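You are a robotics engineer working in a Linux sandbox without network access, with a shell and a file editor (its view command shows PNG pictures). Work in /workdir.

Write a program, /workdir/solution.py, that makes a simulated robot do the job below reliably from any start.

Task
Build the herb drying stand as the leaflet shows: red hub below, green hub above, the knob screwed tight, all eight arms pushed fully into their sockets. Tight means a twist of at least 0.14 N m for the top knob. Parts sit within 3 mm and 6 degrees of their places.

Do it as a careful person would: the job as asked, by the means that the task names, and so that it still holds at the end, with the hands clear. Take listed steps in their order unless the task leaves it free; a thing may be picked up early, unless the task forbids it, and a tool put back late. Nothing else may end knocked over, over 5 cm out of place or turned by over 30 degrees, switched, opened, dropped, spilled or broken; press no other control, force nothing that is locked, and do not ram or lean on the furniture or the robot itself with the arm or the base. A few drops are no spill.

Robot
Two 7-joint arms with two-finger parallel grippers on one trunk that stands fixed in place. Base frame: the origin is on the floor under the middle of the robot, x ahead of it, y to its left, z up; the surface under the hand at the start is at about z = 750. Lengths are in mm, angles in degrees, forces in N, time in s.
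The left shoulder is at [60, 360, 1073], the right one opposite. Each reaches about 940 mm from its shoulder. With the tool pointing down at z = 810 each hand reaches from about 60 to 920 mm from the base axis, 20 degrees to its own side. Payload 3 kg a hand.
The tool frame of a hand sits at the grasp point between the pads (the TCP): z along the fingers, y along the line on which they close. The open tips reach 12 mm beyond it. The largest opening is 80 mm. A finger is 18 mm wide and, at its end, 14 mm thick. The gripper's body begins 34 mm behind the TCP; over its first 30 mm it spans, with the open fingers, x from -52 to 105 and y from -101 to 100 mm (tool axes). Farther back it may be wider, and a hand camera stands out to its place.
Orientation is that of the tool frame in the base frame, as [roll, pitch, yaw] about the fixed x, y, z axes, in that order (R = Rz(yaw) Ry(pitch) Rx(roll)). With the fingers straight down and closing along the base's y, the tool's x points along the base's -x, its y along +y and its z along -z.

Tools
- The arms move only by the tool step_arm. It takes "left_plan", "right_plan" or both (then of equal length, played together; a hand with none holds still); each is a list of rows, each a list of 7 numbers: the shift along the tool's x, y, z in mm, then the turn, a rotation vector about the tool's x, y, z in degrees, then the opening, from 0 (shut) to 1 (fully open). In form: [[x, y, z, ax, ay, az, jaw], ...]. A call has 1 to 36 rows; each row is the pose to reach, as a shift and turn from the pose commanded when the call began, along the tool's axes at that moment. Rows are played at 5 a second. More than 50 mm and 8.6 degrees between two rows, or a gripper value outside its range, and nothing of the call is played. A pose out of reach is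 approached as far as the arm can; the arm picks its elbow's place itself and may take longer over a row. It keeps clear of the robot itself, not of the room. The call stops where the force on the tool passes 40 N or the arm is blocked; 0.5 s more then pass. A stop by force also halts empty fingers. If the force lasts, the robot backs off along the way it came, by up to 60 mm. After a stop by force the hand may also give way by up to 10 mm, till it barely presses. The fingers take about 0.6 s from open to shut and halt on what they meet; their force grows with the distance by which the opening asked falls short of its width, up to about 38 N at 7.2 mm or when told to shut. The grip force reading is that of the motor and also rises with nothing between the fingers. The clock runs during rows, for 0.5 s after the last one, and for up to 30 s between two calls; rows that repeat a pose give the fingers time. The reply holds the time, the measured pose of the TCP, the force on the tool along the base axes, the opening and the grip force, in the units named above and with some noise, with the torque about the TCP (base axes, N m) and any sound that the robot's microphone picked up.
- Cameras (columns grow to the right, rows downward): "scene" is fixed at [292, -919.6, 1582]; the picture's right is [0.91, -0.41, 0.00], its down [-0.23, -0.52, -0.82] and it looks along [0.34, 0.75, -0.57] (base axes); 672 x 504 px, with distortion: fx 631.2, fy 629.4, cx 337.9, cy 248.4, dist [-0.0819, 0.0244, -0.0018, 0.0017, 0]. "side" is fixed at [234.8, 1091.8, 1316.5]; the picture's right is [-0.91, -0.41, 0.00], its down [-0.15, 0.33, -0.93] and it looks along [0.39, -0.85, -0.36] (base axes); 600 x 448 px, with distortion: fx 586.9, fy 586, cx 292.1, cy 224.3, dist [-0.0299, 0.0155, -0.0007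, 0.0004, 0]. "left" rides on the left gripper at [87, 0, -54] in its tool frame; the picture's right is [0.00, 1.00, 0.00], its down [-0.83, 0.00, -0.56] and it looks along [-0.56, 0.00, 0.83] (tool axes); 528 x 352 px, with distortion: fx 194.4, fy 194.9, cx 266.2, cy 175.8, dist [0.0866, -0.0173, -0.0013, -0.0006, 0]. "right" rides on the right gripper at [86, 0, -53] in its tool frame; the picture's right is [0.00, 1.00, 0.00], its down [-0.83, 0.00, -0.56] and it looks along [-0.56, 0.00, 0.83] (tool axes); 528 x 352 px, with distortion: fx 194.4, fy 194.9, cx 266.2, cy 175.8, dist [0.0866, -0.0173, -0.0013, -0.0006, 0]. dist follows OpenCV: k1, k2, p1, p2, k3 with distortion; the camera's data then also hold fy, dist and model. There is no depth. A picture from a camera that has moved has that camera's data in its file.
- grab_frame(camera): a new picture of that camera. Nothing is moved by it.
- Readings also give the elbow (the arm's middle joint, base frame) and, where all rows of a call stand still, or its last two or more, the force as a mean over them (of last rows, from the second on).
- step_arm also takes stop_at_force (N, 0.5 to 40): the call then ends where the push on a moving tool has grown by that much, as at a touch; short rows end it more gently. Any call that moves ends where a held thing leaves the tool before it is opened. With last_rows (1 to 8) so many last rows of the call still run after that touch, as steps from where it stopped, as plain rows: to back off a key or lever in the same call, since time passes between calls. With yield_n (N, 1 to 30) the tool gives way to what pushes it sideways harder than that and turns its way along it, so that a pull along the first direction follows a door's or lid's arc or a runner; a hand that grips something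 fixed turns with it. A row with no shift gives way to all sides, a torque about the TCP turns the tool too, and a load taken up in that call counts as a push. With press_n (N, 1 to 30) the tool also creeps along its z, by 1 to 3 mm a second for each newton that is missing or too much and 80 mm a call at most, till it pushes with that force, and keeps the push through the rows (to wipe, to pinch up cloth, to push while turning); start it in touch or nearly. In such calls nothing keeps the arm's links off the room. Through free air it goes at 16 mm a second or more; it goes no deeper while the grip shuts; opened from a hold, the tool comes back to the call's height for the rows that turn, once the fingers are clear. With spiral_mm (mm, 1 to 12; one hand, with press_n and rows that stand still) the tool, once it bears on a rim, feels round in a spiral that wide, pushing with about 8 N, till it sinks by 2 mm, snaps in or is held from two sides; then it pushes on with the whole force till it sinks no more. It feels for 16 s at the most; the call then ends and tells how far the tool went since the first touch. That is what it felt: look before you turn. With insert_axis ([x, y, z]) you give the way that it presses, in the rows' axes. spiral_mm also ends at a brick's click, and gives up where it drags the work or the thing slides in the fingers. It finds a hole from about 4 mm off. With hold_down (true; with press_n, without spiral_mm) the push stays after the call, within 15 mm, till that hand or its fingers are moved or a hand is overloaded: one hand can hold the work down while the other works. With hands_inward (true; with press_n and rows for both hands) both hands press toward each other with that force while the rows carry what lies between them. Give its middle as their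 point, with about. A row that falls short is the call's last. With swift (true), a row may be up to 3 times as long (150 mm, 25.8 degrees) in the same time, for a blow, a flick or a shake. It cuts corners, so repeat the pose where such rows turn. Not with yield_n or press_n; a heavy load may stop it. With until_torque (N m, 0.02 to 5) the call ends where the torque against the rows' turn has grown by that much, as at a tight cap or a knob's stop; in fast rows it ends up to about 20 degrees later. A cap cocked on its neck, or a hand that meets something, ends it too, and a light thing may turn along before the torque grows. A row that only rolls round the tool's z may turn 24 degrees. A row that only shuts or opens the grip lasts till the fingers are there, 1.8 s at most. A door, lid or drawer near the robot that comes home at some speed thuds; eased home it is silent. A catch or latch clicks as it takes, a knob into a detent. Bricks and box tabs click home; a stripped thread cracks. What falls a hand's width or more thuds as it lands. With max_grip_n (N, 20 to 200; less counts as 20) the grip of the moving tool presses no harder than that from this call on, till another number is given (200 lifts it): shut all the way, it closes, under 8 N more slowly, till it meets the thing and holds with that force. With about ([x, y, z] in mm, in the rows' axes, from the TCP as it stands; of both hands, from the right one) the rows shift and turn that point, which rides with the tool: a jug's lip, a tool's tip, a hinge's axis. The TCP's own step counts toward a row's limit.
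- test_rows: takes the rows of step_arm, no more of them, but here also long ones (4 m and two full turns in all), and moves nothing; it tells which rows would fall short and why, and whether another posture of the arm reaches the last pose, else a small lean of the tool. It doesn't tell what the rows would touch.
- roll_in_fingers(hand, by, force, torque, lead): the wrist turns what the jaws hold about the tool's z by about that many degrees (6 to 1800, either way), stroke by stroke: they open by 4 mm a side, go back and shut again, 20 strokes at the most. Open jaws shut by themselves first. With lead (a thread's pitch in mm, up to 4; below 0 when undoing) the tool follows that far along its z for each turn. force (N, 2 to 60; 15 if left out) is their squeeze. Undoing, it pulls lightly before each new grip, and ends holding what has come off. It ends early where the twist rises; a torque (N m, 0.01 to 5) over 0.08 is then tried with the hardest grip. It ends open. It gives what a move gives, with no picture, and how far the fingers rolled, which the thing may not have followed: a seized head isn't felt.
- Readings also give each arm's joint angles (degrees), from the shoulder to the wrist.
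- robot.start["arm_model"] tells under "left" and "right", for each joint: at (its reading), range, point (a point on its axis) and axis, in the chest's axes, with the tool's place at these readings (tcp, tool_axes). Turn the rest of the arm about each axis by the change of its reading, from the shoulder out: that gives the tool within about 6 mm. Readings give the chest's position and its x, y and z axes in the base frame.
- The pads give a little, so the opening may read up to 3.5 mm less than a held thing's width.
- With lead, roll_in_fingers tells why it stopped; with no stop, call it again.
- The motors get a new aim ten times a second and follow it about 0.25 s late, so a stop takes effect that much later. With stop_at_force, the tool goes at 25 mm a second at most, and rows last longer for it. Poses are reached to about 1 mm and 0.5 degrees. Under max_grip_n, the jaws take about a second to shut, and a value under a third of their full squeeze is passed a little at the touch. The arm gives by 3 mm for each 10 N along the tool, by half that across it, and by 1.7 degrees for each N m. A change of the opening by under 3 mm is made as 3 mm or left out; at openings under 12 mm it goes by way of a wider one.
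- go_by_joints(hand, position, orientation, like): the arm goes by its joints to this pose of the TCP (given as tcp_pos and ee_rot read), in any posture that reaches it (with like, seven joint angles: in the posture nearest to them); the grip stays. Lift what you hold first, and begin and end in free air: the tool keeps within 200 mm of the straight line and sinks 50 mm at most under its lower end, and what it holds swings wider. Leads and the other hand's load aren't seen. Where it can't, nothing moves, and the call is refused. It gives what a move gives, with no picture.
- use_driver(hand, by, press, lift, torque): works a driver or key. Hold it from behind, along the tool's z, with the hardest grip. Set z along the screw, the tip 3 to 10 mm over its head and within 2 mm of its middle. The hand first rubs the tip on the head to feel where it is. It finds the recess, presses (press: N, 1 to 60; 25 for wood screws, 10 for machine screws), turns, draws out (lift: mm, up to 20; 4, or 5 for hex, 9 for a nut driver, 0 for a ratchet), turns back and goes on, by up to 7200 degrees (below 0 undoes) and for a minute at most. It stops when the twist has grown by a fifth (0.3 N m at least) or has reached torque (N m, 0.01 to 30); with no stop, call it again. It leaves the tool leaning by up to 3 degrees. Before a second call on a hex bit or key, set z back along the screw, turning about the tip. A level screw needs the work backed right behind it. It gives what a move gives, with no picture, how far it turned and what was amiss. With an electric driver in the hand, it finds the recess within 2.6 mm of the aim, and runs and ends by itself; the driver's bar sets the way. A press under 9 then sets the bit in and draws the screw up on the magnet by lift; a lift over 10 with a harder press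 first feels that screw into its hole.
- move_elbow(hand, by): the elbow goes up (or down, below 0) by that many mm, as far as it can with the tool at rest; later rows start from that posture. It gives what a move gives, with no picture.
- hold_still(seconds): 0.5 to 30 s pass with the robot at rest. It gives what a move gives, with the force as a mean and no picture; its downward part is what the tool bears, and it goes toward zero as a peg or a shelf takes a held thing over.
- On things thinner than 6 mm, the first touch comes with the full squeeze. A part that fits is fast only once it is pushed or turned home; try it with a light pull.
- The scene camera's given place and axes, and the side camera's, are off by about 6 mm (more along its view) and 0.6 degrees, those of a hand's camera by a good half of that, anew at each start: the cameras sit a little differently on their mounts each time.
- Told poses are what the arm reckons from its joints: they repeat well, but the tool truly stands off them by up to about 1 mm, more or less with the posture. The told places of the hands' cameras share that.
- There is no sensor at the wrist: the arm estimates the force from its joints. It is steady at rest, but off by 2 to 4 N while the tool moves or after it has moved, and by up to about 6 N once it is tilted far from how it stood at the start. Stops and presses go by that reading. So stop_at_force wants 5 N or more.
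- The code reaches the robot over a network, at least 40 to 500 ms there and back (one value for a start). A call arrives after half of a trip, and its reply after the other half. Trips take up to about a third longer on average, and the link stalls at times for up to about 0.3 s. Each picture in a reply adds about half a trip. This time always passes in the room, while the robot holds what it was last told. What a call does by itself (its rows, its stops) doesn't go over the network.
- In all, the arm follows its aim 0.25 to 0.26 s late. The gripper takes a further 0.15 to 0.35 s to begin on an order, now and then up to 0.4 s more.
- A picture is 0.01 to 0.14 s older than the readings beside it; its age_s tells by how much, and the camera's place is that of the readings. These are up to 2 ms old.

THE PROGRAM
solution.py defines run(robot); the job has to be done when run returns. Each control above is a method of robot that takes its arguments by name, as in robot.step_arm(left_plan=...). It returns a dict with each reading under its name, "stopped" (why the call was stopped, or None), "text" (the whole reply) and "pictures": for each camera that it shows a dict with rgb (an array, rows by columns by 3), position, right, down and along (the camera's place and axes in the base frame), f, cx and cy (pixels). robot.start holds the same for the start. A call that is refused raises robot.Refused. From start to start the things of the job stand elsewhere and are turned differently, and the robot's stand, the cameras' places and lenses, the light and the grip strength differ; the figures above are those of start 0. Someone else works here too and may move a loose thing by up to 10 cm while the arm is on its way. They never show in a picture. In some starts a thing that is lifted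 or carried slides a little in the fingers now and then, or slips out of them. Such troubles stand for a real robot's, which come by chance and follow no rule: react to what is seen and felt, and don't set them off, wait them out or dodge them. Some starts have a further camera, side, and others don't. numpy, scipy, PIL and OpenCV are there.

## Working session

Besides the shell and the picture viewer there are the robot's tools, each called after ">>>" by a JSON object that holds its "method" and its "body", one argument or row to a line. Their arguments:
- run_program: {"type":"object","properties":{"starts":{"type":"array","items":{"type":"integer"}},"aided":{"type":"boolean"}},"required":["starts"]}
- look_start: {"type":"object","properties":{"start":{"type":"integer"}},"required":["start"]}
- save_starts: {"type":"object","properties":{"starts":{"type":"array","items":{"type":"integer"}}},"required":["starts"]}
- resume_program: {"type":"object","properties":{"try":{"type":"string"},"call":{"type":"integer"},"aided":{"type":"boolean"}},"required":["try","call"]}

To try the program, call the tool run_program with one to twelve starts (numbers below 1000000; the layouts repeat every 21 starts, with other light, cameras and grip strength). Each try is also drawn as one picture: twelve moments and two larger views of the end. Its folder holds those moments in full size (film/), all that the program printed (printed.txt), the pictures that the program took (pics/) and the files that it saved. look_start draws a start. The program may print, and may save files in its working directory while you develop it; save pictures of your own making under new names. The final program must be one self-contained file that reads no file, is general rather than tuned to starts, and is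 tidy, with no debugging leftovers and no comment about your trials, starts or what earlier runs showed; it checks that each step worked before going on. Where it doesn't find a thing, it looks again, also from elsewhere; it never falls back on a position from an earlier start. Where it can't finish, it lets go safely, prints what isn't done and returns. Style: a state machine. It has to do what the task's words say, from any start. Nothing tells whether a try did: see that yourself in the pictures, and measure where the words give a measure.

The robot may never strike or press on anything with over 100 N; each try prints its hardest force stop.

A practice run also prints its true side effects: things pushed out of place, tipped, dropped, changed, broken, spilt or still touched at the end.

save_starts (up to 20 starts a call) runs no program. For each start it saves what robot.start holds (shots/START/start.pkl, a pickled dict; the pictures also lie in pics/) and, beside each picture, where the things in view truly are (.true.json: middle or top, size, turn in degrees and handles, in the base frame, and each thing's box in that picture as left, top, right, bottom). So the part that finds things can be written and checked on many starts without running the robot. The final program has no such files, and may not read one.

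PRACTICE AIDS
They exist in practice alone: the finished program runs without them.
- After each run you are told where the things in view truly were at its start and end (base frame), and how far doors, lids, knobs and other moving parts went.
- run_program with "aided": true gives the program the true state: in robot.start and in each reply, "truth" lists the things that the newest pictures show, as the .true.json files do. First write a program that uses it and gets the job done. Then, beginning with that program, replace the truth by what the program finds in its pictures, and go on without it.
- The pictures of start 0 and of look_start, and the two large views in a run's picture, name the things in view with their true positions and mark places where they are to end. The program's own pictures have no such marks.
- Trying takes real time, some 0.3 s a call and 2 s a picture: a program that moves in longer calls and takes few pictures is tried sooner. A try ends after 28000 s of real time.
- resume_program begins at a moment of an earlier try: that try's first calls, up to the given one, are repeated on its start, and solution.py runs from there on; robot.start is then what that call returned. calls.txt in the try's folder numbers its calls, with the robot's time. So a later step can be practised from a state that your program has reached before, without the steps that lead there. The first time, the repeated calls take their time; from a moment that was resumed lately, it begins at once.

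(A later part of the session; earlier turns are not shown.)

```bash
cd /workdir && cat src/j_bench.py src/l_job.py
```

```text
# ----------------------------------------------------------------------------
# The bench: what is where, and getting about on it
# ----------------------------------------------------------------------------

KIT = {"foot": 1, "red": 1, "green": 1, "spacer": 1, "knob": 1, "post": 1, "arm": 8}
REST_PLACES = {"arm": (20, 110), "post": (10, 175)}
HEADROOM = 25.0
TOUCH_FORCE = 10.0
GOOD, FAIR = 0.8, 0.55   # shares of a thing's edges that must be found


class Trouble(Exception):
    """A step did not go as it should."""


def vacant(body, others):
    """Whether a body's place is not already that of another."""
    taken = cKDTree(np.vstack([apply(b.T, CLOUDS[b.kind]) for b in others if b.kind != "rest"] + [FAR_AWAY]))
    return np.mean(taken.query(apply(body.T, CLOUDS[body.kind]))[0] < 8) < 0.3


def from_above(slant, slack):
    """A wish to look down at about that many degrees from the vertical."""
    return lambda way, axes: ((angle(way, Z) - slant) / slack) ** 2


def unlike(views, target):
    """A wish to look down on a target from another side than the views did, and with the hand turned otherwise."""
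    def wish(way, axes):
        cost = from_above(30, 25)(way, axes)
        for view in views:
            turned = np.degrees(Rotation.from_matrix(view.tools[view.side][:3, :3].T @ axes).magnitude())
            apart = angle(way, view.eye[:3, 3] - target)
            cost += 4 * np.exp(-(turned / 70) ** 2) + 4 * np.exp(-(apart / 30) ** 2)
        return cost
    return wish


class Bench:
    def __init__(self, robot):
        self.rig = Rig(robot)
        self.board = Board(shift(700, 0, TABLE_HEIGHT + Board.THICKNESS), (200, 450))   # the area to search at first
        self.things = []
        self.stand = {}       # the parts that are in their places, by the name of their joint
        self.looks = 0

    def bodies(self, *skip):
        return [body for body in self.things if body not in skip]

    def loose(self, kind):
        return [body for body in self.things if body.kind == kind and body not in self.stand.values()]

    def riders(self, name):
        """The parts that sit on a part of the stand, directly or on others."""
        names = [other for other in self.stand if other in JOINTS and JOINTS[other].host == name]
        return [body for other in names for body in [self.stand[other]] + self.riders(other)]

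    def nearer_hand(self, point):
        return min(SIDES, key=lambda side: np.linalg.norm(point - self.rig.links[side].shoulder))

    def space(self, side, *skip, visits=None, headroom=0.0):
        visits = [self.rig.tools[OTHER[side]]] if visits is None else visits
        return Space(self.rig, self.board, side, self.bodies(*skip), visits, headroom)

    # Moving through free air

    def way_to(self, side, joints):
        return self.space(side, headroom=HEADROOM).route(self.rig.joints[side], joints, self.rig.widths[side])

    def travel(self, side, T):
        for bond in (0.12, 1.5, 0):
            joints = self.rig.links[side].easiest(T, self.rig.joints[side], bond)[1]
            way = joints is not None and self.way_to(side, joints)
            if way:
                return self.follow(side, way, T)
        raise Trouble(f"no free way for the {side} hand")

    def follow(self, side, way, T):
        """Goes through postures; the last one puts the tool at T."""
        tools = [*self.rig.links[side].forward(np.array(way))[2][:-1], T]
        for start, goal, tool in zip([self.rig.joints[side]] + way, way, tools):
            self.swing(side, start, goal, tool)

    def swing(self, side, start, goal, T):
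        """Goes from posture to posture, in parts that keep the tool near a straight line and that the robot accepts."""
        rig, middle = self.rig, (start + goal) / 2
        A, M, B = rig.links[side].forward(np.array([start, middle, goal]))[2]
        stopped = None
        whole = np.linalg.norm((M - (A + B) / 2)[:3, 3]) < 40
        if whole:
            try:
                stopped = rig.swing_to(side, T, goal)
            except rig.robot.Refused:
                whole = np.abs(goal - start).max() < 15
                stopped = whole and rig.go({side: T}, 15, stop_at_force=2 * TOUCH_FORCE)
        if stopped:
            raise Trouble(f"the {side} arm did not get through: {stopped}")
        if not whole:
            self.swing(side, start, middle, M)
            self.swing(side, middle, goal, T)

    def park(self, side):
        T = shift(480, 420 * SIGN[side], self.board.top + 270) @ turn(Z, -60 * SIGN[side]) @ DOWN
        if np.linalg.norm(self.rig.tools[side][:3, 3] - T[:3, 3]) > 30:
            self.travel(side, T)

    def watch(self, side, points, wish, distance=(105, 170), skip=(), visits=()):
        """Takes a hand to where its camera sees the points well, clear of the other's visits, and a picture there."""
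        self.looks += 1
        if self.rig.openings[side] < FULL_OPENING - 5:
            self.rig.grip({side: FULL_OPENING})
        space = self.space(side, visits=[self.rig.tools[OTHER[side]], *visits], headroom=HEADROOM)
        for T, joints in vantages(self.rig, space, side, points, self.bodies(*skip), wish, distance, self.looks):
            way = self.way_to(side, joints)
            if way:
                self.follow(side, way, T)
                return self.rig.look(side)
        raise Trouble(f"no place for the {side} hand to look from")

    def watch_alone(self, points, wish, side=None, **options):
        side = side or self.nearer_hand(points.mean(0))
        self.park(OTHER[side])
        return self.watch(side, points, wish, **options)

    # Finding out where things are

    def overview(self):
        """Pictures from above of the board's three thirds."""
        x, y = self.board.half
        for middle in (0.64 * y, 0, -0.64 * y):
            patch = [(u, middle + v, 15) for u in np.linspace(-x, x + 40, 5) for v in np.linspace(-y, y, 5) * 0.36]
            yield self.watch_alone(apply(self.board.T, patch), from_above(0, 18), distance=(250, 320))

    def take_stock(self, views, kinds):
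        """Adds the things of these kinds that the views show and that are not yet known."""
        for kind in kinds:
            missing = KIT[kind] - sum(body.kind == kind for body in self.things)
            found = [option for view in views if missing for option in recognise(view, self.board, kind, self.things, missing + 1)]
            for _, body in sorted(found, key=first, reverse=True):
                if missing and vacant(body, self.things):
                    self.things.append(body)
                    missing -= 1

    def mark_rests(self, body):
        """Notes the blocks under a long thing that lies higher than the board."""
        if body.kind in ON_RESTS and abs(body.middle[2] - self.board.top - ON_RESTS[body.kind]) < 2.5:
            for z in REST_PLACES[body.kind]:
                rest = Body("rest", frame((*apply(body.T, z * Z)[:2], self.board.top + ON_RESTS["arm"]), body.T[:3, 2], Z))
                same = [b for b in self.loose("rest") if np.linalg.norm(b.middle - rest.middle) < 35]
                self.things = self.bodies(*same) + [rest]

    def calibrate(self, side, foot, far_views):
        """Measures how a hand's camera really sits on its mount, from several sides of the foot."""
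        rig, views, places = self.rig, [], []
        points = apply(foot.T, CLOUDS["foot"][::9])
        for _ in range(8):
            view = self.watch_alone(points, unlike(views, foot.middle), side, distance=(135, 190), skip=[foot])
            seen = Body("foot", foot.T)
            free = Free([seen], [8, 8, 5, 0.5, 0.5, 20])
            fit([view], [free], self.bodies(foot), spans=(16, 12, 8, 6))
            if measure([view], free, self.bodies(foot)) > FAIR:
                views.append(view)
                places.append(seen.T[:3, 3])
            if len(views) == 5:
                break
        else:
            raise Trouble(f"the {side} camera does not see the foot well")
        rows = np.vstack([np.hstack([np.eye(3), -view.eye[:3, :3]]) for view in views] + [np.eye(6)[3:] / 6])
        solution = np.linalg.lstsq(rows, np.r_[np.ravel(places), 0, 0, 0], rcond=None)[0]
        rig.mounts[side] = rig.mounts[side] @ pose(solution[3:])
        foot.T = pose((*solution[:2], self.board.top), seen.T[:3, :3])
        far_views = [view for view in far_views if view.side == side]
        fit(views, [resting(foot, self.board, 3)], self.things, told_mount=rig.told_mounts[side])
        free = [resting(body, self.board, 4) for body in [foot] + self.bodies(foot) if body.kind != "rest"]
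        fit(views + far_views, free, self.things, (6, 6, 4, 3, 2, 2), rig.told_mounts[side])
        if min(free[0].match([k]) for k in range(len(views))) < FAIR:
            rig.mounts[side] = rig.told_mounts[side]
            raise Trouble(f"the {side} camera's pictures of the foot disagree")

    def missing(self):
        return [kind for kind, count in KIT.items() if sum(body.kind == kind for body in self.things) < count]

    def search(self):
        """Looks over the board until every part is known."""
        views = self.overview()
        while self.missing() and (view := next(views, None)):
            self.take_stock([view], self.missing())

    def locate(self, kind, body=None):
        """A loose thing of a kind (body, if that is still to be found), measured from near, and the view of it."""
        for attempt in range(6):
            if not self.loose(kind):
                self.search()
                continue
            body = body or self.loose(kind)[0]
            believed, others = body.middle, self.bodies(body)
            near = (150, 200) if kind == "post" else (115, 170)
            view = self.watch_alone(apply(body.T, CLOUDS[kind][::7]), from_above(20, 25), distance=near, skip=[body])
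            if measure([view], resting(body, self.board, 3), others) < GOOD or kind == "arm":
                seen = [b.T for _, b in recognise(view, self.board, kind, others) if vacant(b, others)]
                body.T = best_of(view, self.board, kind, [body.T] + seen[:1], others)[1].T
            match, seen = best_of(view, self.board, kind, [body.T] + look_alikes(view, self.board, body), others)
            body.T = seen.T
            if match < FAIR:
                self.things.remove(body)
                body = None
                self.search()
            elif match > GOOD - 0.06 * attempt and np.linalg.norm(body.middle - believed) < 30:
                self.mark_rests(body)
                return body, view
        raise Trouble(f"the {kind} is not to be found")


# ----------------------------------------------------------------------------
# The job, as a state machine: each state does its step, checks it and names the next state
# ----------------------------------------------------------------------------

MOST_TROUBLES = 8   # in one step


class Job(Handler):
    def __init__(self, robot):
        super().__init__(robot)
        self.far_views = []
        self.calibrated = set()
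        self.gathered = False
        self.tight = False
        self.troubles = Counter()

    @property
    def next_part(self):
        return next((name for name in JOINTS if name not in self.stand), None)

    def run(self):
        state = "survey"
        while state:
            try:
                state = getattr(self, state)()
            except (Trouble, self.rig.robot.Refused) as trouble:
                print(f"{state}: {trouble}")
                self.troubles[len(self.stand)] += 1
                state = "recover" if self.troubles[len(self.stand)] <= MOST_TROUBLES else "give_up"

    def choose(self):
        if len(self.calibrated) < len(SIDES):
            return "learn_cameras" if self.loose("foot") else "survey"
        if "foot" not in self.stand:
            return "place_foot"
        if not self.gathered:
            return "gather"
        if self.held:
            return "put_in" if self.held.kind == kind_of(self.next_part) else "lay_down"
        if "knob" in self.stand and not self.tight:
            return "tighten"
        if self.next_part:
            return "draw_out" if self.unseated else "fetch"
        return "inspect"

    def survey(self):
        rig = self.rig
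        views = [View(rig.robot.start["pictures"][s], s, dict(rig.tools), dict(rig.widths), rig.mounts) for s in SIDES]
        self.board = find_board(views) or self.board
        self.far_views = list(self.overview())
        self.board = find_board(self.far_views) or self.board
        self.take_stock(self.far_views, KIT)
        if not self.loose("foot"):
            raise Trouble("the foot is not to be found")
        return "choose"

    def learn_cameras(self):
        side = next(side for side in SIDES[::-1] if side not in self.calibrated)
        self.calibrate(side, self.loose("foot")[0], self.far_views)
        self.calibrated.add(side)
        self.board = find_board(self.far_views) or self.board
        for body in self.bodies():
            self.mark_rests(body)
        return "choose"

    def place_foot(self):
        self.slide_foot()
        return "choose"

    def gather(self):
        """Brings nearer what could not be taken once the post stands."""
        post = Body("post", self.stand["foot"].T @ JOINTS["post"].seat)
        for name in ("red", "spacer", "green", "knob"):
            goals = seat_goals(JOINTS[name]._replace(seat=on_post(name)), post.T)
            for body in self.loose(name):
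                self.things.append(post)
                plan = make_plan(self, body, goals) if body.middle[0] > post.T[0, 3] else True
                self.things.remove(post)
                if plan is None:
                    self.bring_near(*self.locate(name))
        self.gathered = True
        return "choose"

    def bring_near(self, body, view):
        plan = make_plan(self, body, self.board_goals(body), avoid=self.failed_grasps)
        if plan is None:
            raise Trouble(f"the {body.kind} lies where no hand can take it")
        self.pick_up(body, plan, view)
        self.set_down()

    def fetch(self):
        name = self.next_part
        joint, kind = JOINTS[name], kind_of(name)
        goals = seat_goals(joint, self.stand[joint.host].T)
        choices = self.loose(kind)
        if len(choices) > 1:
            sides = [[b for b in choices if self.nearer_hand(b.middle) == side] for side in SIDES]
            plans = [(make_plan(self, body, goals), body) for group in sides for body in sorted(group, key=lambda b: -b.middle[0])[:1]]
            choices = [min(plans, key=lambda option: option[0].cost if option[0] else np.inf)[1]]
        body, view = self.locate(kind, *choices)
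        plan = make_plan(self, body, goals, avoid=self.failed_grasps)
        if plan is None:
            self.bring_near(body, view)
            return "choose"
        self.pick_up(body, plan, view)
        return "put_in"

    def put_in(self):
        name = self.next_part
        joint = JOINTS[name]
        goal = self.choose_goal(seat_goals(joint, self.stand[joint.host].T))
        if goal is None:
            raise Trouble(f"the {name} cannot be put in as it is held")
        self.join(name, goal)
        print(f"{name}: in place")
        return "choose"

    def tighten(self):
        self.screw_knob()
        self.tight = True
        print("knob: tight")
        return "choose"

    def draw_out(self):
        """Takes a part that is not home out of its joint, to put it in anew."""
        name, body = self.unseated
        joint = JOINTS[name]
        view = self.watch_alone(apply(body.T, CLOUDS[body.kind][::7]), from_above(35, 30), skip=[body])
        measure([view], Free([body], [1.5] * 6), self.things)
        lift = body.T[:3, 2] * (joint.entry + HOVER + 15 - self.height_over_seat(name, body))
        plan = make_plan(self, body, seat_goals(joint, self.stand[joint.host].T), lift, self.failed_grasps)
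        if plan is None:
            raise Trouble(f"the {name} is not home and cannot be taken")
        self.unseated = None
        self.pick_up(body, plan, view, lift)
        return "choose"

    def lay_down(self):
        self.set_down()
        return "recover"

    def recover(self):
        self.back_out()
        if self.held:
            return "choose" if self.troubles[len(self.stand)] % 2 else "lay_down"
        if "foot" in self.stand:
            self.review()
        self.tight &= "knob" in self.stand
        if self.calibrated:
            self.search()
        return "choose"

    def inspect(self):
        self.review()
        if self.next_part:
            raise Trouble(f"the {self.next_part} is not in its place")
        for side in SIDES:
            self.park(side)
        print("The stand is built.")

    def give_up(self):
        with suppress(Trouble, self.rig.robot.Refused):
            self.back_out()
            if self.held:
                self.set_down()
        with suppress(Trouble, self.rig.robot.Refused):
            if self.held:
                side = self.held.hand
                self.rig.go({side: shift(z=-300) @ self.rig.tools[side]}, 15, stop_at_force=TOUCH_FORCE)
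                self.let_go()
        for side in SIDES:
            with suppress(Trouble, self.rig.robot.Refused):
                self.park(side)
        undone = [name for name in JOINTS if name not in self.stand] + ["tightening the knob"] * (not self.tight)
        print("Not done:", ", ".join(undone) or "the last check")


def run(robot):
    Job(robot).run()
```

```bash
cd /workdir && cat src/k_skills.py
```

```text
# ----------------------------------------------------------------------------
# Handling the parts
# ----------------------------------------------------------------------------

FOOT_SHIFT, FOOT_TURN = 40.0, 19.0
SLIDE_SPREAD = (2.0, 0.7, 2.0, 1.5, 3.0, 1.5)       # how a held thing may sit otherwise than it was taken
HOST_SPREAD = {"foot": (1.5, 1.5, 0.5, 0.3, 0.3, 2), "post": (1.0, 1.0, 0.6, 0.7, 0.7, 2),
               "red": (2.0, 2.0, 0.8, 1.0, 1.0, 2), "green": (2.0, 2.0, 0.8, 1.0, 1.0, 2)}
KNOB_TORQUE, KNOB_LEAD = 0.22, 1.2


class Handler(Bench):
    def __init__(self, robot):
        super().__init__(robot)
        self.held = None          # the thing in a hand
        self.grasp = None         # the grasp that was chosen for it
        self.way_out = None       # the side of a hand that is in a tight place, and its pose outside when it holds a thing
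        self.failed_grasps = []
        self.unseated = None      # the name and the body of a part that sits in its joint, but not home

    def move(self, side, T, pace, what, **options):
        """Takes a hand straight to T, and expects it to meet nothing."""
        stopped = self.rig.go({side: T}, pace, **options)
        if stopped or np.linalg.norm(between(T, self.rig.tools[side])[:3]) > 4:
            raise Trouble(f"the {side} hand was held up {what}: {stopped or 'out of reach'}")

    # Taking and leaving

    def take(self, body, plan, view):
        """Shuts a hand on a thing, after a second look at it from where the hand sets out."""
        rig, side = self.rig, plan.side
        body.T = plan.T
        self.park(OTHER[side])
        rig.grip({side: plan.grasp.opening})
        self.travel(side, body.T @ plan.grasp.T @ shift(z=-APPROACH))
        free = Free([body], (2, 2, 2, 1.5, 1.5, 3))
        measure([view, rig.look(side)], free, self.things)
        if free.match([1]) < FAIR - 0.1:
            raise Trouble(f"the {body.kind} is no longer where it was")
        tool = body.T @ plan.grasp.T
        self.way_out, self.grasp = (side, None), plan.grasp
        self.failed_grasps.append(tool)
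        self.move(side, tool @ shift(z=-14), 20, f"before the {body.kind}", stop_at_force=TOUCH_FORCE)
        self.move(side, tool, 7, f"at the {body.kind}", stop_at_force=TOUCH_FORCE)
        rig.grip({side: 0})
        if abs(rig.widths[side] - plan.grasp.width) > 3.5:
            raise Trouble(f"the fingers shut to {rig.widths[side]:.0f} mm on the {body.kind}")
        self.failed_grasps.pop()
        body.T, body.hand, self.held = inverse(plan.grasp.T), side, body

    def still_held(self):
        return self.rig.widths[self.held.hand] > self.grasp.width - 6

    def check_hold(self):
        """Looks how the thing sits in the fingers; gives that view."""
        body = self.held
        if not self.still_held():
            raise Trouble(f"the {body.kind} has slipped out of the fingers")
        view = self.rig.look(body.hand)
        if measure([view], Free([body], SLIDE_SPREAD, HERE), self.things) < FAIR:
            if measure([view], Free([body], 3 * np.array(SLIDE_SPREAD), HERE), self.things, 30) < FAIR:
                raise Trouble(f"the {body.kind} is not clearly seen in the fingers")
        return view

    def pick_up(self, body, plan, view, lift=LIFT * Z):
        self.take(body, plan, view)
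        self.move(plan.side, pose(lift) @ self.rig.tools[plan.side], 15, f"lifting the {body.kind}", stop_at_force=2 * TOUCH_FORCE)
        self.way_out = None
        self.check_hold()

    def open_hand(self, side):
        if self.held:
            self.held.T, self.held.hand, self.held = self.held.placed(self.rig.tools), None, None
        self.way_out = side, None
        self.rig.grip({side: self.grasp.opening})

    def let_go(self):
        """Opens the fingers and draws the hand back."""
        side, kind = self.held.hand, self.held.kind
        self.open_hand(side)
        self.move(side, self.rig.tools[side] @ shift(z=-APPROACH), 15, f"leaving the {kind}")
        self.way_out = None

    def back_out(self):
        """Frees a hand from a tight place: with the thing if that comes along easily, else without it."""
        rig = self.rig
        if self.held and not self.still_held():
            self.things.remove(self.held)
            self.held = None
        if self.way_out:
            side, outside = self.way_out
            if not self.held or outside is None or rig.go({side: outside}, 5, stop_at_force=TOUCH_FORCE):
                self.open_hand(side)
                rig.go({side: rig.tools[side] @ shift(z=-APPROACH)}, 10, stop_at_force=2 * TOUCH_FORCE)
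            self.way_out = None

    def choose_goal(self, goals):
        """The best of the goals for the held thing as it sits in the fingers now, or None."""
        body = self.held
        grasp = self.grasp._replace(T=inverse(body.T))
        return best_goal(Reach(self.space(body.hand, body, visits=[])), grasp, goals, self.rig.joints[body.hand])[1]

    # Places on the board

    def free_places(self, body):
        """Level poses on the mat with room around them, those near to the thing and to the robot first."""
        x, y = self.board.half - 45
        places = apply(self.board.T, [(u, v, 0) for u in np.arange(-x, x, 20) for v in np.arange(-y, y, 20)])
        others = cKDTree(np.vstack([apply(b.T, CLOUDS[b.kind]) for b in self.bodies(body) if b.hand is None])[:, :2])
        room = others.query(places[:, :2])[0]
        here = apply(body.placed(self.rig.tools), MIDDLE[body.kind] * Z)
        cost = np.linalg.norm(places - here, axis=1) / 3 + places[:, 0] - 3 * np.minimum(room, 90)
        chosen = []
        for k in np.argsort(cost):
            if room[k] > 45 and all(np.linalg.norm(places[k] - place) > 55 for place in chosen):
                chosen.append(places[k])
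        return [pose(place, self.board.T[:3, :3]) for place in chosen[:8]]

    def board_goals(self, body):
        """Goals for laying a thing down on the mat."""
        tree = cKDTree(np.vstack([apply(b.T, CLOUDS[b.kind]) for b in self.bodies(body) if b.hand is None]))
        long = body.kind in ON_RESTS
        way = ways_to_lie(body.kind)[-1 if long else 0][0]
        goals = []
        for (rank, place), yaw in product(enumerate(self.free_places(body)), range(0, 360, 30)):
            T = shift(z=1) @ place @ turn(Z, yaw) @ way
            points = apply(T, CLOUDS[body.kind][::4])
            if tree.query(points)[0].min() > 12 and self.board.inside(points).min() > 5:
                rolled = [T @ turn(Z, roll) for roll in (range(0, 360, 20) if long else [0])]
                goals += [Goal(T, shift(z=LIFT) @ T, rank / 4) for T in rolled]
        return goals

    def set_down(self):
        body, side = self.held, self.held.hand
        goal = self.choose_goal(self.board_goals(body))
        if goal is None:
            raise Trouble(f"no place to lay the {body.kind} down")
        self.park(OTHER[side])
        self.travel(side, goal.before @ inverse(body.T))
        if not self.still_held():
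            raise Trouble(f"the {body.kind} has slipped out of the fingers")
        self.way_out = side, self.rig.tools[side]
        self.rig.go({side: goal.T @ inverse(body.T)}, 10, stop_at_force=TOUCH_FORCE)
        self.let_go()

    # The foot

    def foot_goals(self, foot):
        """Poses a little nearer to the robot, turned so that no socket will point straight away from it."""
        side = "right" if foot.middle[1] < -125 else "left"
        turned = np.clip(wrap(SIGN[side] * FOOT_TURN - heading(foot.T[:3, 0]), 90), -FOOT_TURN, FOOT_TURN)
        others = cKDTree(np.vstack([apply(b.T, CLOUDS[b.kind]) for b in self.bodies(foot)])[:, :2])
        goals = []
        for share, bearing in product((1, 0.75, 0.5, 0.25, 0), (0, 20, -20, 40, -40)):
            T = pose(-share * FOOT_SHIFT * turn(Z, bearing)[:3, 0]) @ foot.T @ turn(Z, turned)
            if share == 0 or others.query(np.linspace(foot.T[:2, 3], T[:2, 3], 5)[1:])[0].min() > 65:
                far = min(np.linalg.norm((T[:3, 3] - link.shoulder)[:2]) for link in self.rig.links.values())
                goals.append(Goal(T, foot.T, (T[0, 3] - foot.T[0, 3] + FOOT_SHIFT + max(far - 770, 0)) / 4))
        return goals

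    def slide_foot(self):
        foot, view = self.locate("foot")
        plan = make_plan(self, foot, self.foot_goals(foot), lift=0 * Z, avoid=self.failed_grasps)
        if plan is None:
            raise Trouble("the foot is out of reach")
        step = inverse(plan.T) @ plan.goal.T
        self.take(foot, plan, view)
        self.move(plan.side, foot.placed(self.rig.tools) @ step @ plan.grasp.T, 5, "sliding the foot", swing=3)
        self.let_go()
        if measure([self.rig.look(plan.side)], resting(foot, self.board, 2), self.things) < FAIR:
            raise Trouble("the foot is not where it was left")
        self.stand["foot"] = foot

    # Joining a part to the stand

    def host_free(self, name):
        host = self.stand[name]
        pivot = host.T @ shift(z={"foot": 0, "post": 11}.get(name, 13))
        return Free([host], HOST_SPREAD[name], pivot, self.riders(name))

    def height_over_seat(self, name, body):
        joint = JOINTS[name]
        return (inverse(self.stand[joint.host].T @ joint.seat) @ body.placed(self.rig.tools))[2, 3]

    def side_view(self, name, across):
        """The points about a joint that tell how it stands, and a wish to see them from the side, square to across."""
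        joint = JOINTS[name]
        seat = self.stand[joint.host].T @ joint.seat
        low, high = (-20, ARM_LENGTH + 15) if kind_of(name) == "arm" else (joint.entry - 45, joint.entry + 35)
        points = apply(seat, [(x, y, z) for z in np.linspace(low, high, 6) for x, y in ((8, 0), (-4, 7), (-4, -7))])
        rise = 30 if name == "post" else 8

        def wish(way, axes):
            return 4 * (way @ across) ** 2 + ((90 - angle(way, seat[:3, 2]) - rise) / 30) ** 2
        return points, wish

    def gauge(self, name, views):
        """Measures the host and the held part together; gives the way across the joint that is least sure, and how sure."""
        joint, tools = JOINTS[name], self.rig.tools
        free = [self.host_free(joint.host), Free([self.held], SLIDE_SPREAD, HERE)]
        variances = fit(views, free, self.things)[:12, :12]
        poor = [f for f in free if f.in_view and f.match() < FAIR]
        if poor:
            if min(measure(views, f, self.things, 12) for f in poor) < FAIR - 0.1:
                raise Trouble(f"the {joint.host} and the {self.held.kind} are not clearly seen together")
            variances = fit(views, free, self.things, (3, 2))[:12, :12]
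        mouth = self.stand[joint.host].T @ joint.seat @ shift(z=joint.entry)
        lever = mouth[:3, :2].T @ np.hstack([-free[0].lever(mouth[:3, 3], tools), free[1].lever(mouth[:3, 3], tools)])
        doubts, ways = np.linalg.eigh(lever @ variances @ lever.T)
        return mouth[:3, :2] @ ways[:, 1], np.sqrt(doubts[1])

    def join(self, name, goal):
        """Brings the held part before its joint, lines it up by both cameras, and puts it in."""
        rig, body, joint = self.rig, self.held, JOINTS[name]
        side, helper, host = body.hand, OTHER[body.hand], self.stand[joint.host]
        release = (inverse(host.T @ joint.seat) @ goal.T)[2, 3]
        seat = inverse(host.T) @ goal.T @ shift(z=-release)

        def tool_at(height):
            return host.T @ seat @ shift(z=height) @ inverse(body.T)

        self.park(helper)
        self.travel(side, goal.before @ inverse(body.T))
        self.gauge(name, [self.check_hold()])
        self.way_out = side, rig.tools[side]
        self.move(side, tool_at(joint.entry + HOVER + 3), 10, f"before the {joint.host}", stop_at_force=TOUCH_FORCE)
        views = [rig.look(side)]
        unsure, _ = self.gauge(name, views)
        visits = [tool_at(release), tool_at(release) @ shift(z=-APPROACH)]
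        for _ in range(2):
            views.append(self.watch(helper, *self.side_view(name, unsure), (105, 260), (host, body), visits))
            unsure, doubt = self.gauge(name, views)
            if doubt < 0.25:
                break
        self.move(side, tool_at(joint.entry + HOVER - 3), 3, f"before the {joint.host}")
        self.gauge(name, views[1:-1] + [rig.look(helper), rig.look(side)])

        begun = joint.entry - (20 if joint.host == "post" else 7)
        for height in (begun, release) if begun > release else (release,):
            stopped = rig.go({side: tool_at(height)}, 3, rest=1, stop_at_force=TOUCH_FORCE)
            if not self.still_held():
                raise Trouble(f"the {body.kind} has slipped out of the fingers")
            short = self.seen_height(name) - max(height, joint.floor)
            if short > (1.5 if height == release <= joint.floor else 3):
                raise Trouble(f"the {name} stays {short:.1f} mm short: {stopped or 'no force felt'}")
        self.let_go()
        self.confirm(name, body, seat, [rig.look(helper)])

    def seen_height(self, name):
        """How far over its place the held part stands by both cameras; what is believed stays as it is."""
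        body = self.held
        free = [self.host_free(JOINTS[name].host), Free([body], SLIDE_SPREAD, HERE)]
        fit([self.rig.look(side) for side in SIDES], free, self.things, (10, 8, 6, 4, 3, 2))
        height = self.height_over_seat(name, body)
        for f in free:
            f.place(np.zeros(6))
        return height

    def confirm(self, name, body, seat, views):
        """Checks that a part that was let go sits in its place, and counts it to the stand."""
        joint = JOINTS[name]
        host = self.stand[joint.host]
        measure(views, self.host_free(joint.host), self.bodies(body))
        body.T = host.T @ seat @ shift(z=joint.floor)
        tilt = 2.5 if body.kind == "arm" else 0.7
        free = Free([body], (0.5, 0.5, 2.0, tilt, tilt, 1.5), body.T @ shift(z=10))
        match = measure(views, free, self.things)
        height = self.height_over_seat(name, body) - joint.floor
        if match < FAIR or abs(height) > 2:
            raise Trouble(f"the {name} is not seen in its place (match {match:.2f}, {height:.1f} mm out)")
        self.stand[name] = body

    # The knob

    def screw_knob(self):
        """Rolls the knob until the twist has risen and the knob is seen down on the green hub."""
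        rig, knob, green = self.rig, self.stand["knob"], self.stand["green"]
        grasp = grasps("knob")[0]
        options = []
        for side, yaw in product(SIDES, range(0, 360, 20)):
            T = frame(apply(knob.T @ grasp.T, 0 * Z), -Z, turn(Z, yaw)[:3, 0])
            cost, joints = Reach(self.space(side, knob, visits=[]))(T, FULL_OPENING)
            if joints is not None:
                options.append((cost + abs(joints[6] - (JOINT_LOW[6] + JOINT_HIGH[6]) / 2) / 60, side, T))
        if not options:
            raise Trouble("the knob cannot be reached from above")
        _, side, T = min(options, key=first)
        self.park(OTHER[side])
        rig.grip({side: grasp.opening})
        self.travel(side, T @ shift(z=-APPROACH))
        self.way_out, self.grasp = (side, None), grasp
        upright, firm = T[:3, :3], 0
        for _ in range(12):
            self.see_top(rig.look(side))
            height = self.height_over_seat("knob", knob)
            if firm == 2:
                break
            self.move(side, pose(apply(knob.T @ grasp.T, 0 * Z), upright), 15, "at the knob", stop_at_force=TOUCH_FORCE)
            turns = float(np.clip(360 * (height + 1) / KNOB_LEAD, 240, 720))
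            stopped = rig.read(rig.robot.roll_in_fingers(hand=side, by=turns, torque=KNOB_TORQUE, lead=KNOB_LEAD))
            firm = firm + 1 if "torque" in str(stopped) else 0
        if firm < 2 or height > 3.5:
            raise Trouble("the knob does not come tight")
        self.move(side, shift(z=APPROACH) @ rig.tools[side], 15, "leaving the knob")
        self.way_out = None

    def see_top(self, view):
        """Measures the green hub, and with it the whole stand, and the knob's height on it."""
        green, knob = self.stand["green"], self.stand["knob"]
        free = Free([green], (2, 2, 0.5, 0.7, 0.7, 4), green.T, [b for b in self.stand.values() if b is not green])
        if measure([view], free, self.things) < GOOD:
            free.spread = np.array([3, 3, 0.5, 0.7, 0.7, 30])
            if measure([view], free, self.things, 30) < FAIR:
                raise Trouble("the green hub is not clearly seen under the knob")
        knob.T = green.T @ shift(z=(inverse(green.T) @ knob.T)[2, 3])
        if measure([view], Free([knob], (0.4, 0.4, 3, 0.5, 0.5, 0.1)), self.things, 8) < FAIR - 0.1:
            raise Trouble("the knob is not clearly seen on the post")

    # Looking the stand over

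    def whole_stand(self, spread):
        parts = list(self.stand.values())
        return Free(parts, spread, parts[0].T)

    def find_stand(self, views):
        """Measures the stand as a whole, also where it has been shifted or turned."""
        foot, free = self.stand["foot"], self.whole_stand((3, 3, 0.5, 0.4, 0.4, 4))
        options = [(measure(views, free, self.things, 3, GOOD), free.step)]
        if options[0][0] < GOOD - 0.1:
            seen = recognise(views[-1], self.board, "foot", self.bodies(*self.stand.values()), 1)
            free.spread = np.array([100, 100, 0.5, 0.4, 0.4, 200])
            for body, yaw in product([b for _, b in seen], range(-180, 180, 10)):
                free.place(np.r_[apply(inverse(free.pivot), body.T[:3, 3])[:2], 0, 0, 0, yaw])
                options.append((measure(views[-1:], free, self.things, 1) - abs(yaw) / 3000, free.step))
        match, step = max(options, key=first)
        free.place(step)
        if match < FAIR - 0.1 and measure(views, resting(foot, self.board, 2), self.things) < FAIR - 0.1:
            raise Trouble("the stand is not to be found")

    def seen_in_joint(self, name, views, heights):
        """The match and the body of a part that sits in its joint, looked for at these heights over its place."""
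        joint, kind = JOINTS[name], kind_of(name)
        known = self.stand.get(name)
        seat = self.stand[joint.host].T @ joint.seat
        options = []
        for height in heights:
            body = Body(kind, seat @ shift(z=height))
            tilt = 2.5 if kind == "arm" else 0.7
            free = Free([body], (0.5, 0.5, 2.5, tilt, tilt, 2), body.T @ shift(z=10))
            others = [b for b in self.bodies(known) if b in self.stand.values() or vacant(b, [body])]
            options.append((measure(views, free, others, 3), body))
        return max(options, key=first)

    def review(self):
        """Looks at the stand from three sides, and corrects what is believed to be in place."""
        views = []
        for _ in range(3):
            parts = list(self.stand.values())
            points = np.vstack([apply(body.T, CLOUDS[body.kind][::20]) for body in parts])
            views.append(self.watch_alone(points, unlike(views, points.mean(0)), distance=(190, 300), skip=parts))
            self.find_stand(views)
        self.unseated = None
        for name, joint in JOINTS.items():
            known = self.stand.get(name)
            if joint.host not in self.stand or (known is None and name != self.next_part):
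                continue
            match, body = self.seen_in_joint(name, views, [0, 7] if name == "knob" else [0])
            if match < GOOD:
                match, body = max((match, body), self.seen_in_joint(name, views, np.arange(4, joint.entry, 5)), key=first)
            there = match > (FAIR - 0.15 if known else GOOD - 0.1)
            home = there and self.height_over_seat(name, body) < joint.floor + 2.2
            if known and home:
                known.T = body.T
                continue
            for gone in [known] + self.riders(name) if known else ():
                self.things.remove(gone)
            self.stand = {other: part for other, part in self.stand.items() if part in self.things}
            if there:
                self.things = [b for b in self.things if b not in self.loose(body.kind) or vacant(b, [body])] + [body]
                if home:
                    self.stand[name] = body
                elif self.unseated is None:
                    self.unseated = name, body
```

```bash
cd /workdir && cat dev/spy.py dev/show.py dev/off.py dev/ed.py dev/build.py; ls; ls runs | tail -20
```

```text
import pickle,time,os
np.set_printoptions(precision=2,suppress=True,linewidth=220)
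class Spy:
    views=[]; t0=time.time(); job=None; calls=0; n=0; f=open('log.txt','w')
def log(*a): print(f'[{time.time()-Spy.t0:4.0f}|{Spy.job.rig.reply["time_s"]:6.1f}|c{Spy.calls}|v{len(Spy.views)-1}]',*a,file=Spy.f,flush=True)
def wrap_(cls,name,after):
    f=getattr(cls,name)
    def g(self,*a,**k):
        r=f(self,*a,**k); after(self,r,*a,**k); return r
    setattr(cls,name,g)
def snap(job): return [(b.kind,b.T.copy(),b.hand,next((n for n,x in job.stand.items() if x is b),None)) for b in job.things]
def keep(self,v,side):
    Spy.views.append([cv2.imencode('.png',v.rgb.astype(np.uint8))[1],v.side,v.tools,dict(self.widths),v.lens,v.dist,snap(Spy.job)]); v.index=len(Spy.views)-1
wrap_(Rig,'look',keep)
def idx(views): return [getattr(v,'index',-1) for v in views]
def stamp(views):
    for v in views:
        if hasattr(v,'index'): Spy.views[v.index][6]=snap(Spy.job)
_measure=measure; _fit=fit
def measure(views,free,*a,**k):
    Spy.n+=1; r=_measure(views,free,*a,**k); Spy.n-=1
    if free.bodies[0] in Spy.job.things: log('  measure',free.bodies[0].kind,idx(views),f'{r:.2f}',free.tally[:,0].astype(int),free.step); stamp(views)
    return r
def fit(views,free,*a,**k):
    r=_fit(views,free,*a,**k)
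    if not Spy.n and len(free)==2: log('  fit',idx(views),*[f'{f.bodies[0].kind} {[round(float(f.match([i])),2) for i in range(len(views))]} {f.tally[:,0].astype(int)} {f.step}' for f in free]); stamp(views)
    return r
_plan=make_plan
def make_plan(bench,body,*a,**k):
    p=_plan(bench,body,*a,**k)
    if p is None: log('  plan',body.kind,body.middle,'NONE')
    else:
        G=p.grasp.T; log('  plan',body.kind,body.middle,f'{p.side} c{p.cost:.1f} w{p.grasp.width} lean{angle(-G[:3,2],Z):.0f} z{G[2,3]:.0f} tilt{angle(-(p.T@G)[:3,2],Z):.0f}/{angle(-(p.goal.T@G)[:3,2],Z):.0f} gc{p.goal.cost:.1f}')
    return p
_vant=vantages
def vantages(rig,space,side,points,*a):
    t=time.time(); r=_vant(rig,space,side,points,*a)
    if r:
        e=(r[0][0]@rig.mounts[side])[:3,3]-points.mean(0); log(f'  vantage {side} n{len(r)} far{np.linalg.norm(e):.0f} rise{90-angle(e,Z):.0f} head{heading(e):.0f} lean{angle(-r[0][0][:3,2],Z):.0f} {time.time()-t:.1f}s')
    return r
wrap_(Handler,'seen_in_joint',lambda s,r,name,*a:log('  in joint',name,round(r[0],2),round(s.height_over_seat(name,r[1]),1)))
wrap_(Bench,'locate',lambda s,r,*a:log('  located',r[0].kind,r[0].middle,r[0].T[:3,2]))
wrap_(Handler,'gauge',lambda s,r,*a:log('  gauge doubt',round(r[1],3)))
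wrap_(Handler,'seen_height',lambda s,r,*a:log('  height',round(r,1),'F',s.rig.forces[s.held.hand]))
wrap_(Bench,'calibrate',lambda s,r,side,*a:log('mount',side,between(s.rig.told_mounts[side],s.rig.mounts[side])))
wrap_(Bench,'take_stock',lambda s,r,*a:log('stock',[(t.kind,*t.middle.round().astype(int).tolist()) for t in s.things if t.kind!='rest']))
wrap_(Handler,'take',lambda s,r,*a:log('  took',s.rig.widths[s.held.hand],s.rig.reply[s.held.hand+'_grip_force']))
def state_(name):
    f=getattr(Job,name)
    def g(self):
        log('==',name,self.next_part); Spy.states.append((Spy.calls,name,keepjob(self))); return f(self)
    setattr(Job,name,g)
def keepjob(j):
    d={k:v for k,v in j.__dict__.items() if k not in ('rig','board','things','stand','held','grasp','far_views','unseated')}
    return pickle.dumps(dict(plain=d,things=snap(j),board=(j.board.T,j.board.half),mounts=dict(j.rig.mounts),told=j.rig.told_mounts,openings=dict(j.rig.openings),grasp=j.grasp and tuple(j.grasp),tools=j.rig.tools,joints=j.rig.joints,widths=j.rig.widths))
Spy.states=[]
for n in ('survey','learn_cameras','place_foot','gather','fetch','put_in','tighten','inspect','recover','draw_out','lay_down','give_up'):
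    if hasattr(Job,n): state_(n)
import builtins
def print(*a,**k):
    if 'file' not in k: log('PRINT',*a)
    builtins.print(*a,**k)
class Count:
    def __init__(s,robot): s._r=robot; s.start=robot.start; s.Refused=robot.Refused
    def __getattr__(s,n):
        f=getattr(s._r,n)
        def g(**k):
            Spy.calls+=1; r=f(**k)
            if n!='grab_frame':
                if r['stopped']: log('  STOP',n,r['stopped'],[np.array(r[x+'_force']) for x in SIDES])
                ex=[l for l in r['text'].split('\n') if l and not l.startswith(('left_','right_','time_s','chest','stopped')) and 'joints allow' not in l]
                if ex: log('  TEXT',n,ex)
            return r
        return g
RESUME=None
def run(robot):
    robot=Count(robot)
    if RESUME:
        d=pickle.load(open(f'/workdir/runs/{RESUME[0]}/spy.pkl','rb')); c,name,j=[s for s in d['states'] if s[0]==RESUME[1]][0]; j=pickle.loads(j)
        robot.start=dict(robot.start); robot.start['pictures']={s:robot._r.grab_frame(camera=s)['pictures'][s] for s in SIDES}; Spy.calls=c+2
    job=Spy.job=Job(robot)
    if RESUME:
        job.__dict__.update(j['plain']); job.board=Board(*j['board']); job.rig.mounts.update(j['mounts']); job.rig.told_mounts=j['told']; job.rig.openings=j['openings']; job.grasp=j['grasp'] and Grasp(*j['grasp'])
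        for kind,T,hand,n in j['things']:
            b=Body(kind,T,hand); job.things.append(b)
            if n: job.stand[n]=b
            if hand: job.held=b
        job.survey=lambda:name
    try: job.run()
    except Trouble: pass
    except Exception:
        import traceback; log(traceback.format_exc()); print('CRASH',traceback.format_exc()[-600:])
    finally: pickle.dump(dict(views=Spy.views,mounts=job.rig.mounts,told=job.rig.told_mounts,states=Spy.states),open('spy.pkl','wb'))
import sys,pickle
sys.path.insert(0,'/workdir/dev')
from build import lib
exec(lib('z')); from mont import mont
np.set_printoptions(precision=2,suppress=True,linewidth=200)
def load(run):
    d=pickle.load(open(f'/workdir/runs/{run}/spy.pkl','rb')); return d
def V(d,i):
    png,side,tools,widths,lens,dist,things=d['views'][i]
    v=View(dict(rgb=cv2.imdecode(png,1),f=lens[0,0],fy=lens[1,1],cx=lens[0,2],cy=lens[1,2],dist=dist),side,tools,widths,d['mounts'])
    return v,[Body(k,T.copy(),h) for k,T,h,n in things]
def draw(view,bodies,sc=2,marks=True):
    im=cv2.resize(view.rgb.astype(np.uint8),None,fx=sc,fy=sc,interpolation=cv2.INTER_CUBIC)
    for b in bodies if marks else ():
        if b.kind=='rest': continue
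        e=Edges(view,view.eye,b,bodies)
        for p,o,h in zip(e.pixels,e.outline,e.hole): cv2.circle(im,tuple(np.round((p+.5)*sc-.5).astype(int)),1,(255,255,0) if o else (255,0,255) if h else (0,255,255),-1)
    return im
if __name__=='__main__':
    d=load(sys.argv[1]); ids=[int(a) for a in sys.argv[2:]]
    cols=1 if len(ids)==1 else 2 if len(ids)<=6 else 3
    mont([draw(*V(d,i)) for i in ids],'/tmp/a.png',cols,{1:1,2:.75,3:.55}[cols],labels=ids)
from show import *
class FakeRobot:
    class Refused(Exception): pass
    def __init__(s,i): s.start=pickle.load(open(f'/workdir/shots/{i%21}/start.pkl','rb'))
def restore(run,k=-1,view=None):
    """Job as at the k-th state of a run; tools from a view."""
    d=load(run); i=int(run.split('start')[1].split('_')[0]); job=Job(FakeRobot(i))
    c,name,j=d['states'][k]; j=pickle.loads(j)
    job.__dict__.update(j['plain']); job.board=Board(*j['board']); job.rig.mounts.update(j['mounts']); job.rig.told_mounts=j['told']; job.rig.openings=j['openings']; job.grasp=j['grasp'] and Grasp(*j['grasp'])
    for kind,T,hand,n in j['things']:
        b=Body(kind,T,hand); job.things.append(b)
        if n: job.stand[n]=b
        if hand: job.held=b
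    if 'tools' in j: job.rig.tools,job.rig.joints,job.rig.widths=j['tools'],j['joints'],j['widths']
    elif view is not None:
        job.rig.tools=dict(d['views'][view][2]); job.rig.widths=dict(d['views'][view][3])
        for s in SIDES: job.rig.joints[s]=job.rig.links[s].easiest(job.rig.tools[s])[1]
    return job,d
def sub(f,a,b):
    f='/workdir/'+f; s=open(f).read(); assert s.count(a)==1,(f,a,s.count(a)); open(f,'w').write(s.replace(a,b))
def between_(f,a,b,new):
    """replace from the start of a up to the start of b (or the end)"""
    f='/workdir/'+f; s=open(f).read(); assert s.count(a)==1,(f,a,s.count(a)); i=s.index(a); j=len(s) if b is None else s.index(b,i+1); open(f,'w').write(s[:i]+new+s[j:])
import sys,glob
parts=sorted(glob.glob('/workdir/src/[a-z]_*.py'))
def lib(upto='z'):
    return ''.join(open(p).read() for p in parts if p.split('/')[-1][0]<=upto)
if __name__=='__main__':
    open('/workdir/solution.py','w').write(lib(sys.argv[1])+''.join('\n\n'+open(f).read() for f in sys.argv[2:]))
dev
pics
runs
shots
solution.py
src
start0
018_start11
018_start13
018_start5
018_start7
019_start5
020_start5
021_start1
021_start13
021_start5
021_start7
022_start1
022_start13
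022_start5
022_start7
023_start13
023_start2
023_start3
023_start4
023_start5
023_start7
```

```bash
cd /workdir && grep -n "tighten" runs/023_start13/log.txt | head -3; sed -n "$(grep -n '== tighten' runs/023_start13/log.txt | head -1 | cut -d: -f1),+40p" runs/023_start13/log.txt | cut -c1-220
```

```text
168:[ 540| 474.0|c234|v82] == tighten red arm 1
171:[ 547| 482.6|c239|v83] PRINT tighten: the green hub is not clearly seen under the knob
246:[ 859| 750.2|c355|v110] == tighten red arm 1
[ 540| 474.0|c234|v82] == tighten red arm 1
[ 544| 482.6|c239|v83]   measure green [83] 0.00 [0] [0. 0. 0. 0. 0. 0.]
[ 547| 482.6|c239|v83]   measure green [83] 0.00 [0] [0. 0. 0. 0. 0. 0.]
[ 547| 482.6|c239|v83] PRINT tighten: the green hub is not clearly seen under the knob
[ 547| 482.6|c239|v83] == recover red arm 1
[ 548| 485.6|c241|v83]   TEXT step_arm ['right hand out of reach, approached as far as the arm can: row 5 (row 5: the arm is stretched; short by 9.0 mm and 0.0 degrees)']
[ 551| 489.4|c242|v83]   vantage right n6 far198 rise60 head-177 lean31 2.5s
[ 554| 494.4|c244|v84]   measure foot [84] 0.81 [121] [ 1.12 -0.77 -0.19 -0.04  0.08  0.05]
[ 557| 494.4|c244|v84]   vantage right n6 far216 rise64 head-79 lean53 2.7s
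[ 562| 505.1|c249|v85]   measure foot [84, 85] 0.85 [121 116] [-0.3  -0.46  0.64 -0.13 -0.14  0.21]
[ 567| 505.1|c249|v85]   vantage right n6 far219 rise42 head134 lean17 4.5s
[ 571| 512.1|c252|v86]   measure foot [84, 85, 86] 0.87 [122 116 569] [-1.58  1.23  0.12  0.31  0.46 -0.34]
[ 571| 512.1|c252|v86]   in joint post 0.94 -2.7
[ 571| 512.1|c252|v86]   in joint red 0.93 1.1
[ 571| 512.1|c252|v86]   in joint spacer 0.9 0.0
[ 572| 512.1|c252|v86]   in joint green 0.03 0.4
[ 581| 512.1|c252|v86]   in joint green 0.1 32.3
[ 587| 525.0|c255|v86]   vantage left n6 far283 rise83 head-130 lean34 1.4s
[ 600| 530.1|c258|v87] stock [('foot', 754, -12, 770), ('red', 755, -13, 904), ('spacer', 755, -13, 931), ('post', 754, -12, 863), ('arm', 631, 245, 773), ('arm', 677, 246, 773), ('arm', 770, 246, 773), ('arm', 723, 246,
[ 606| 540.9|c260|v87]   vantage right n6 far285 rise86 head112 lean31 3.0s
[ 619| 547.0|c264|v88] stock [('foot', 754, -12, 770), ('red', 755, -13, 904), ('spacer', 755, -13, 931), ('post', 754, -12, 863), ('arm', 631, 245, 773), ('arm', 677, 246, 773), ('arm', 770, 246, 773), ('arm', 723, 246,
[ 621| 547.0|c264|v88]   vantage right n6 far276 rise85 head-15 lean33 2.5s
[ 629| 555.6|c267|v89] stock [('foot', 754, -12, 770), ('red', 755, -13, 904), ('spacer', 755, -13, 931), ('post', 754, -12, 863), ('arm', 631, 245, 773), ('arm', 677, 246, 773), ('arm', 770, 246, 773), ('arm', 723, 246,
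[ 629| 555.6|c267|v89] == fetch green
[ 635| 562.0|c269|v89]   vantage left n6 far280 rise86 head-15 lean35 3.4s
[ 639| 567.7|c272|v90] stock [('foot', 754, -12, 770), ('red', 755, -13, 904), ('spacer', 755, -13, 931), ('post', 754, -12, 863), ('arm', 631, 245, 773), ('arm', 677, 246, 773), ('arm', 770, 246, 773), ('arm', 723, 246,
[ 643| 573.3|c274|v90]   vantage right n6 far276 rise83 head167 lean40 2.2s
[ 653| 580.3|c278|v91] stock [('foot', 754, -12, 770), ('red', 755, -13, 904), ('spacer', 755, -13, 931), ('post', 754, -12, 863), ('arm', 631, 245, 773), ('arm', 677, 246, 773), ('arm', 770, 246, 773), ('arm', 723, 246,
[ 654| 580.3|c278|v91]   vantage right n6 far254 rise83 head-111 lean33 1.8s
[ 660| 588.4|c281|v92] stock [('foot', 754, -12, 770), ('red', 755, -13, 904), ('spacer', 755, -13, 931), ('post', 754, -12, 863), ('arm', 631, 245, 773), ('arm', 677, 246, 773), ('arm', 770, 246, 773), ('arm', 723, 246,
[ 664| 592.6|c283|v92]   vantage left n6 far257 rise82 head52 lean17 2.7s
[ 668| 596.9|c285|v93] stock [('foot', 754, -12, 770), ('red', 755, -13, 904), ('spacer', 755, -13, 931), ('post', 754, -12, 863), ('arm', 631, 245, 773), ('arm', 677, 246, 773), ('arm', 770, 246, 773), ('arm', 723, 246,
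[ 672| 601.0|c286|v93]   vantage right n6 far278 rise85 head123 lean35 3.2s
[ 682| 608.4|c290|v94] stock [('foot', 754, -12, 770), ('red', 755, -13, 904), ('spacer', 755, -13, 931), ('post', 754, -12, 863), ('arm', 631, 245, 773), ('arm', 677, 246, 773), ('arm', 770, 246, 773), ('arm', 723, 246,
[ 684| 608.4|c290|v94]   vantage right n6 far296 rise86 head15 lean33 2.0s
[ 688| 616.2|c293|v95] stock [('foot', 754, -12, 770), ('red', 755, -13, 904), ('spacer', 755, -13, 931), ('post', 754, -12, 863), ('arm', 631, 245, 773), ('arm', 677, 246, 773), ('arm', 770, 246, 773), ('arm', 723, 246,
[ 693| 621.6|c295|v95]   vantage left n6 far271 rise84 head133 lean28 4.0s
[ 697| 625.9|c298|v96] stock [('foot', 754, -12, 770), ('red', 755, -13, 904), ('spacer', 755, -13, 931), ('post', 754, -12, 863), ('arm', 631, 245, 773), ('arm', 677, 246, 773), ('arm', 770, 246, 773), ('arm', 723, 246,
[ 701| 629.9|c300|v96]   vantage right n6 far301 rise79 head163 lean44 2.9s
[ 712| 635.4|c303|v97] stock [('foot', 754, -12, 770), ('red', 755, -13, 904), ('spacer', 755, -13, 931), ('post', 754, -12, 863), ('arm', 631, 245, 773), ('arm', 677, 246, 773), ('arm', 770, 246, 773), ('arm', 723, 246,
[ 714| 635.4|c303|v97]   vantage right n6 far261 rise84 head74 lean32 2.2s
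```

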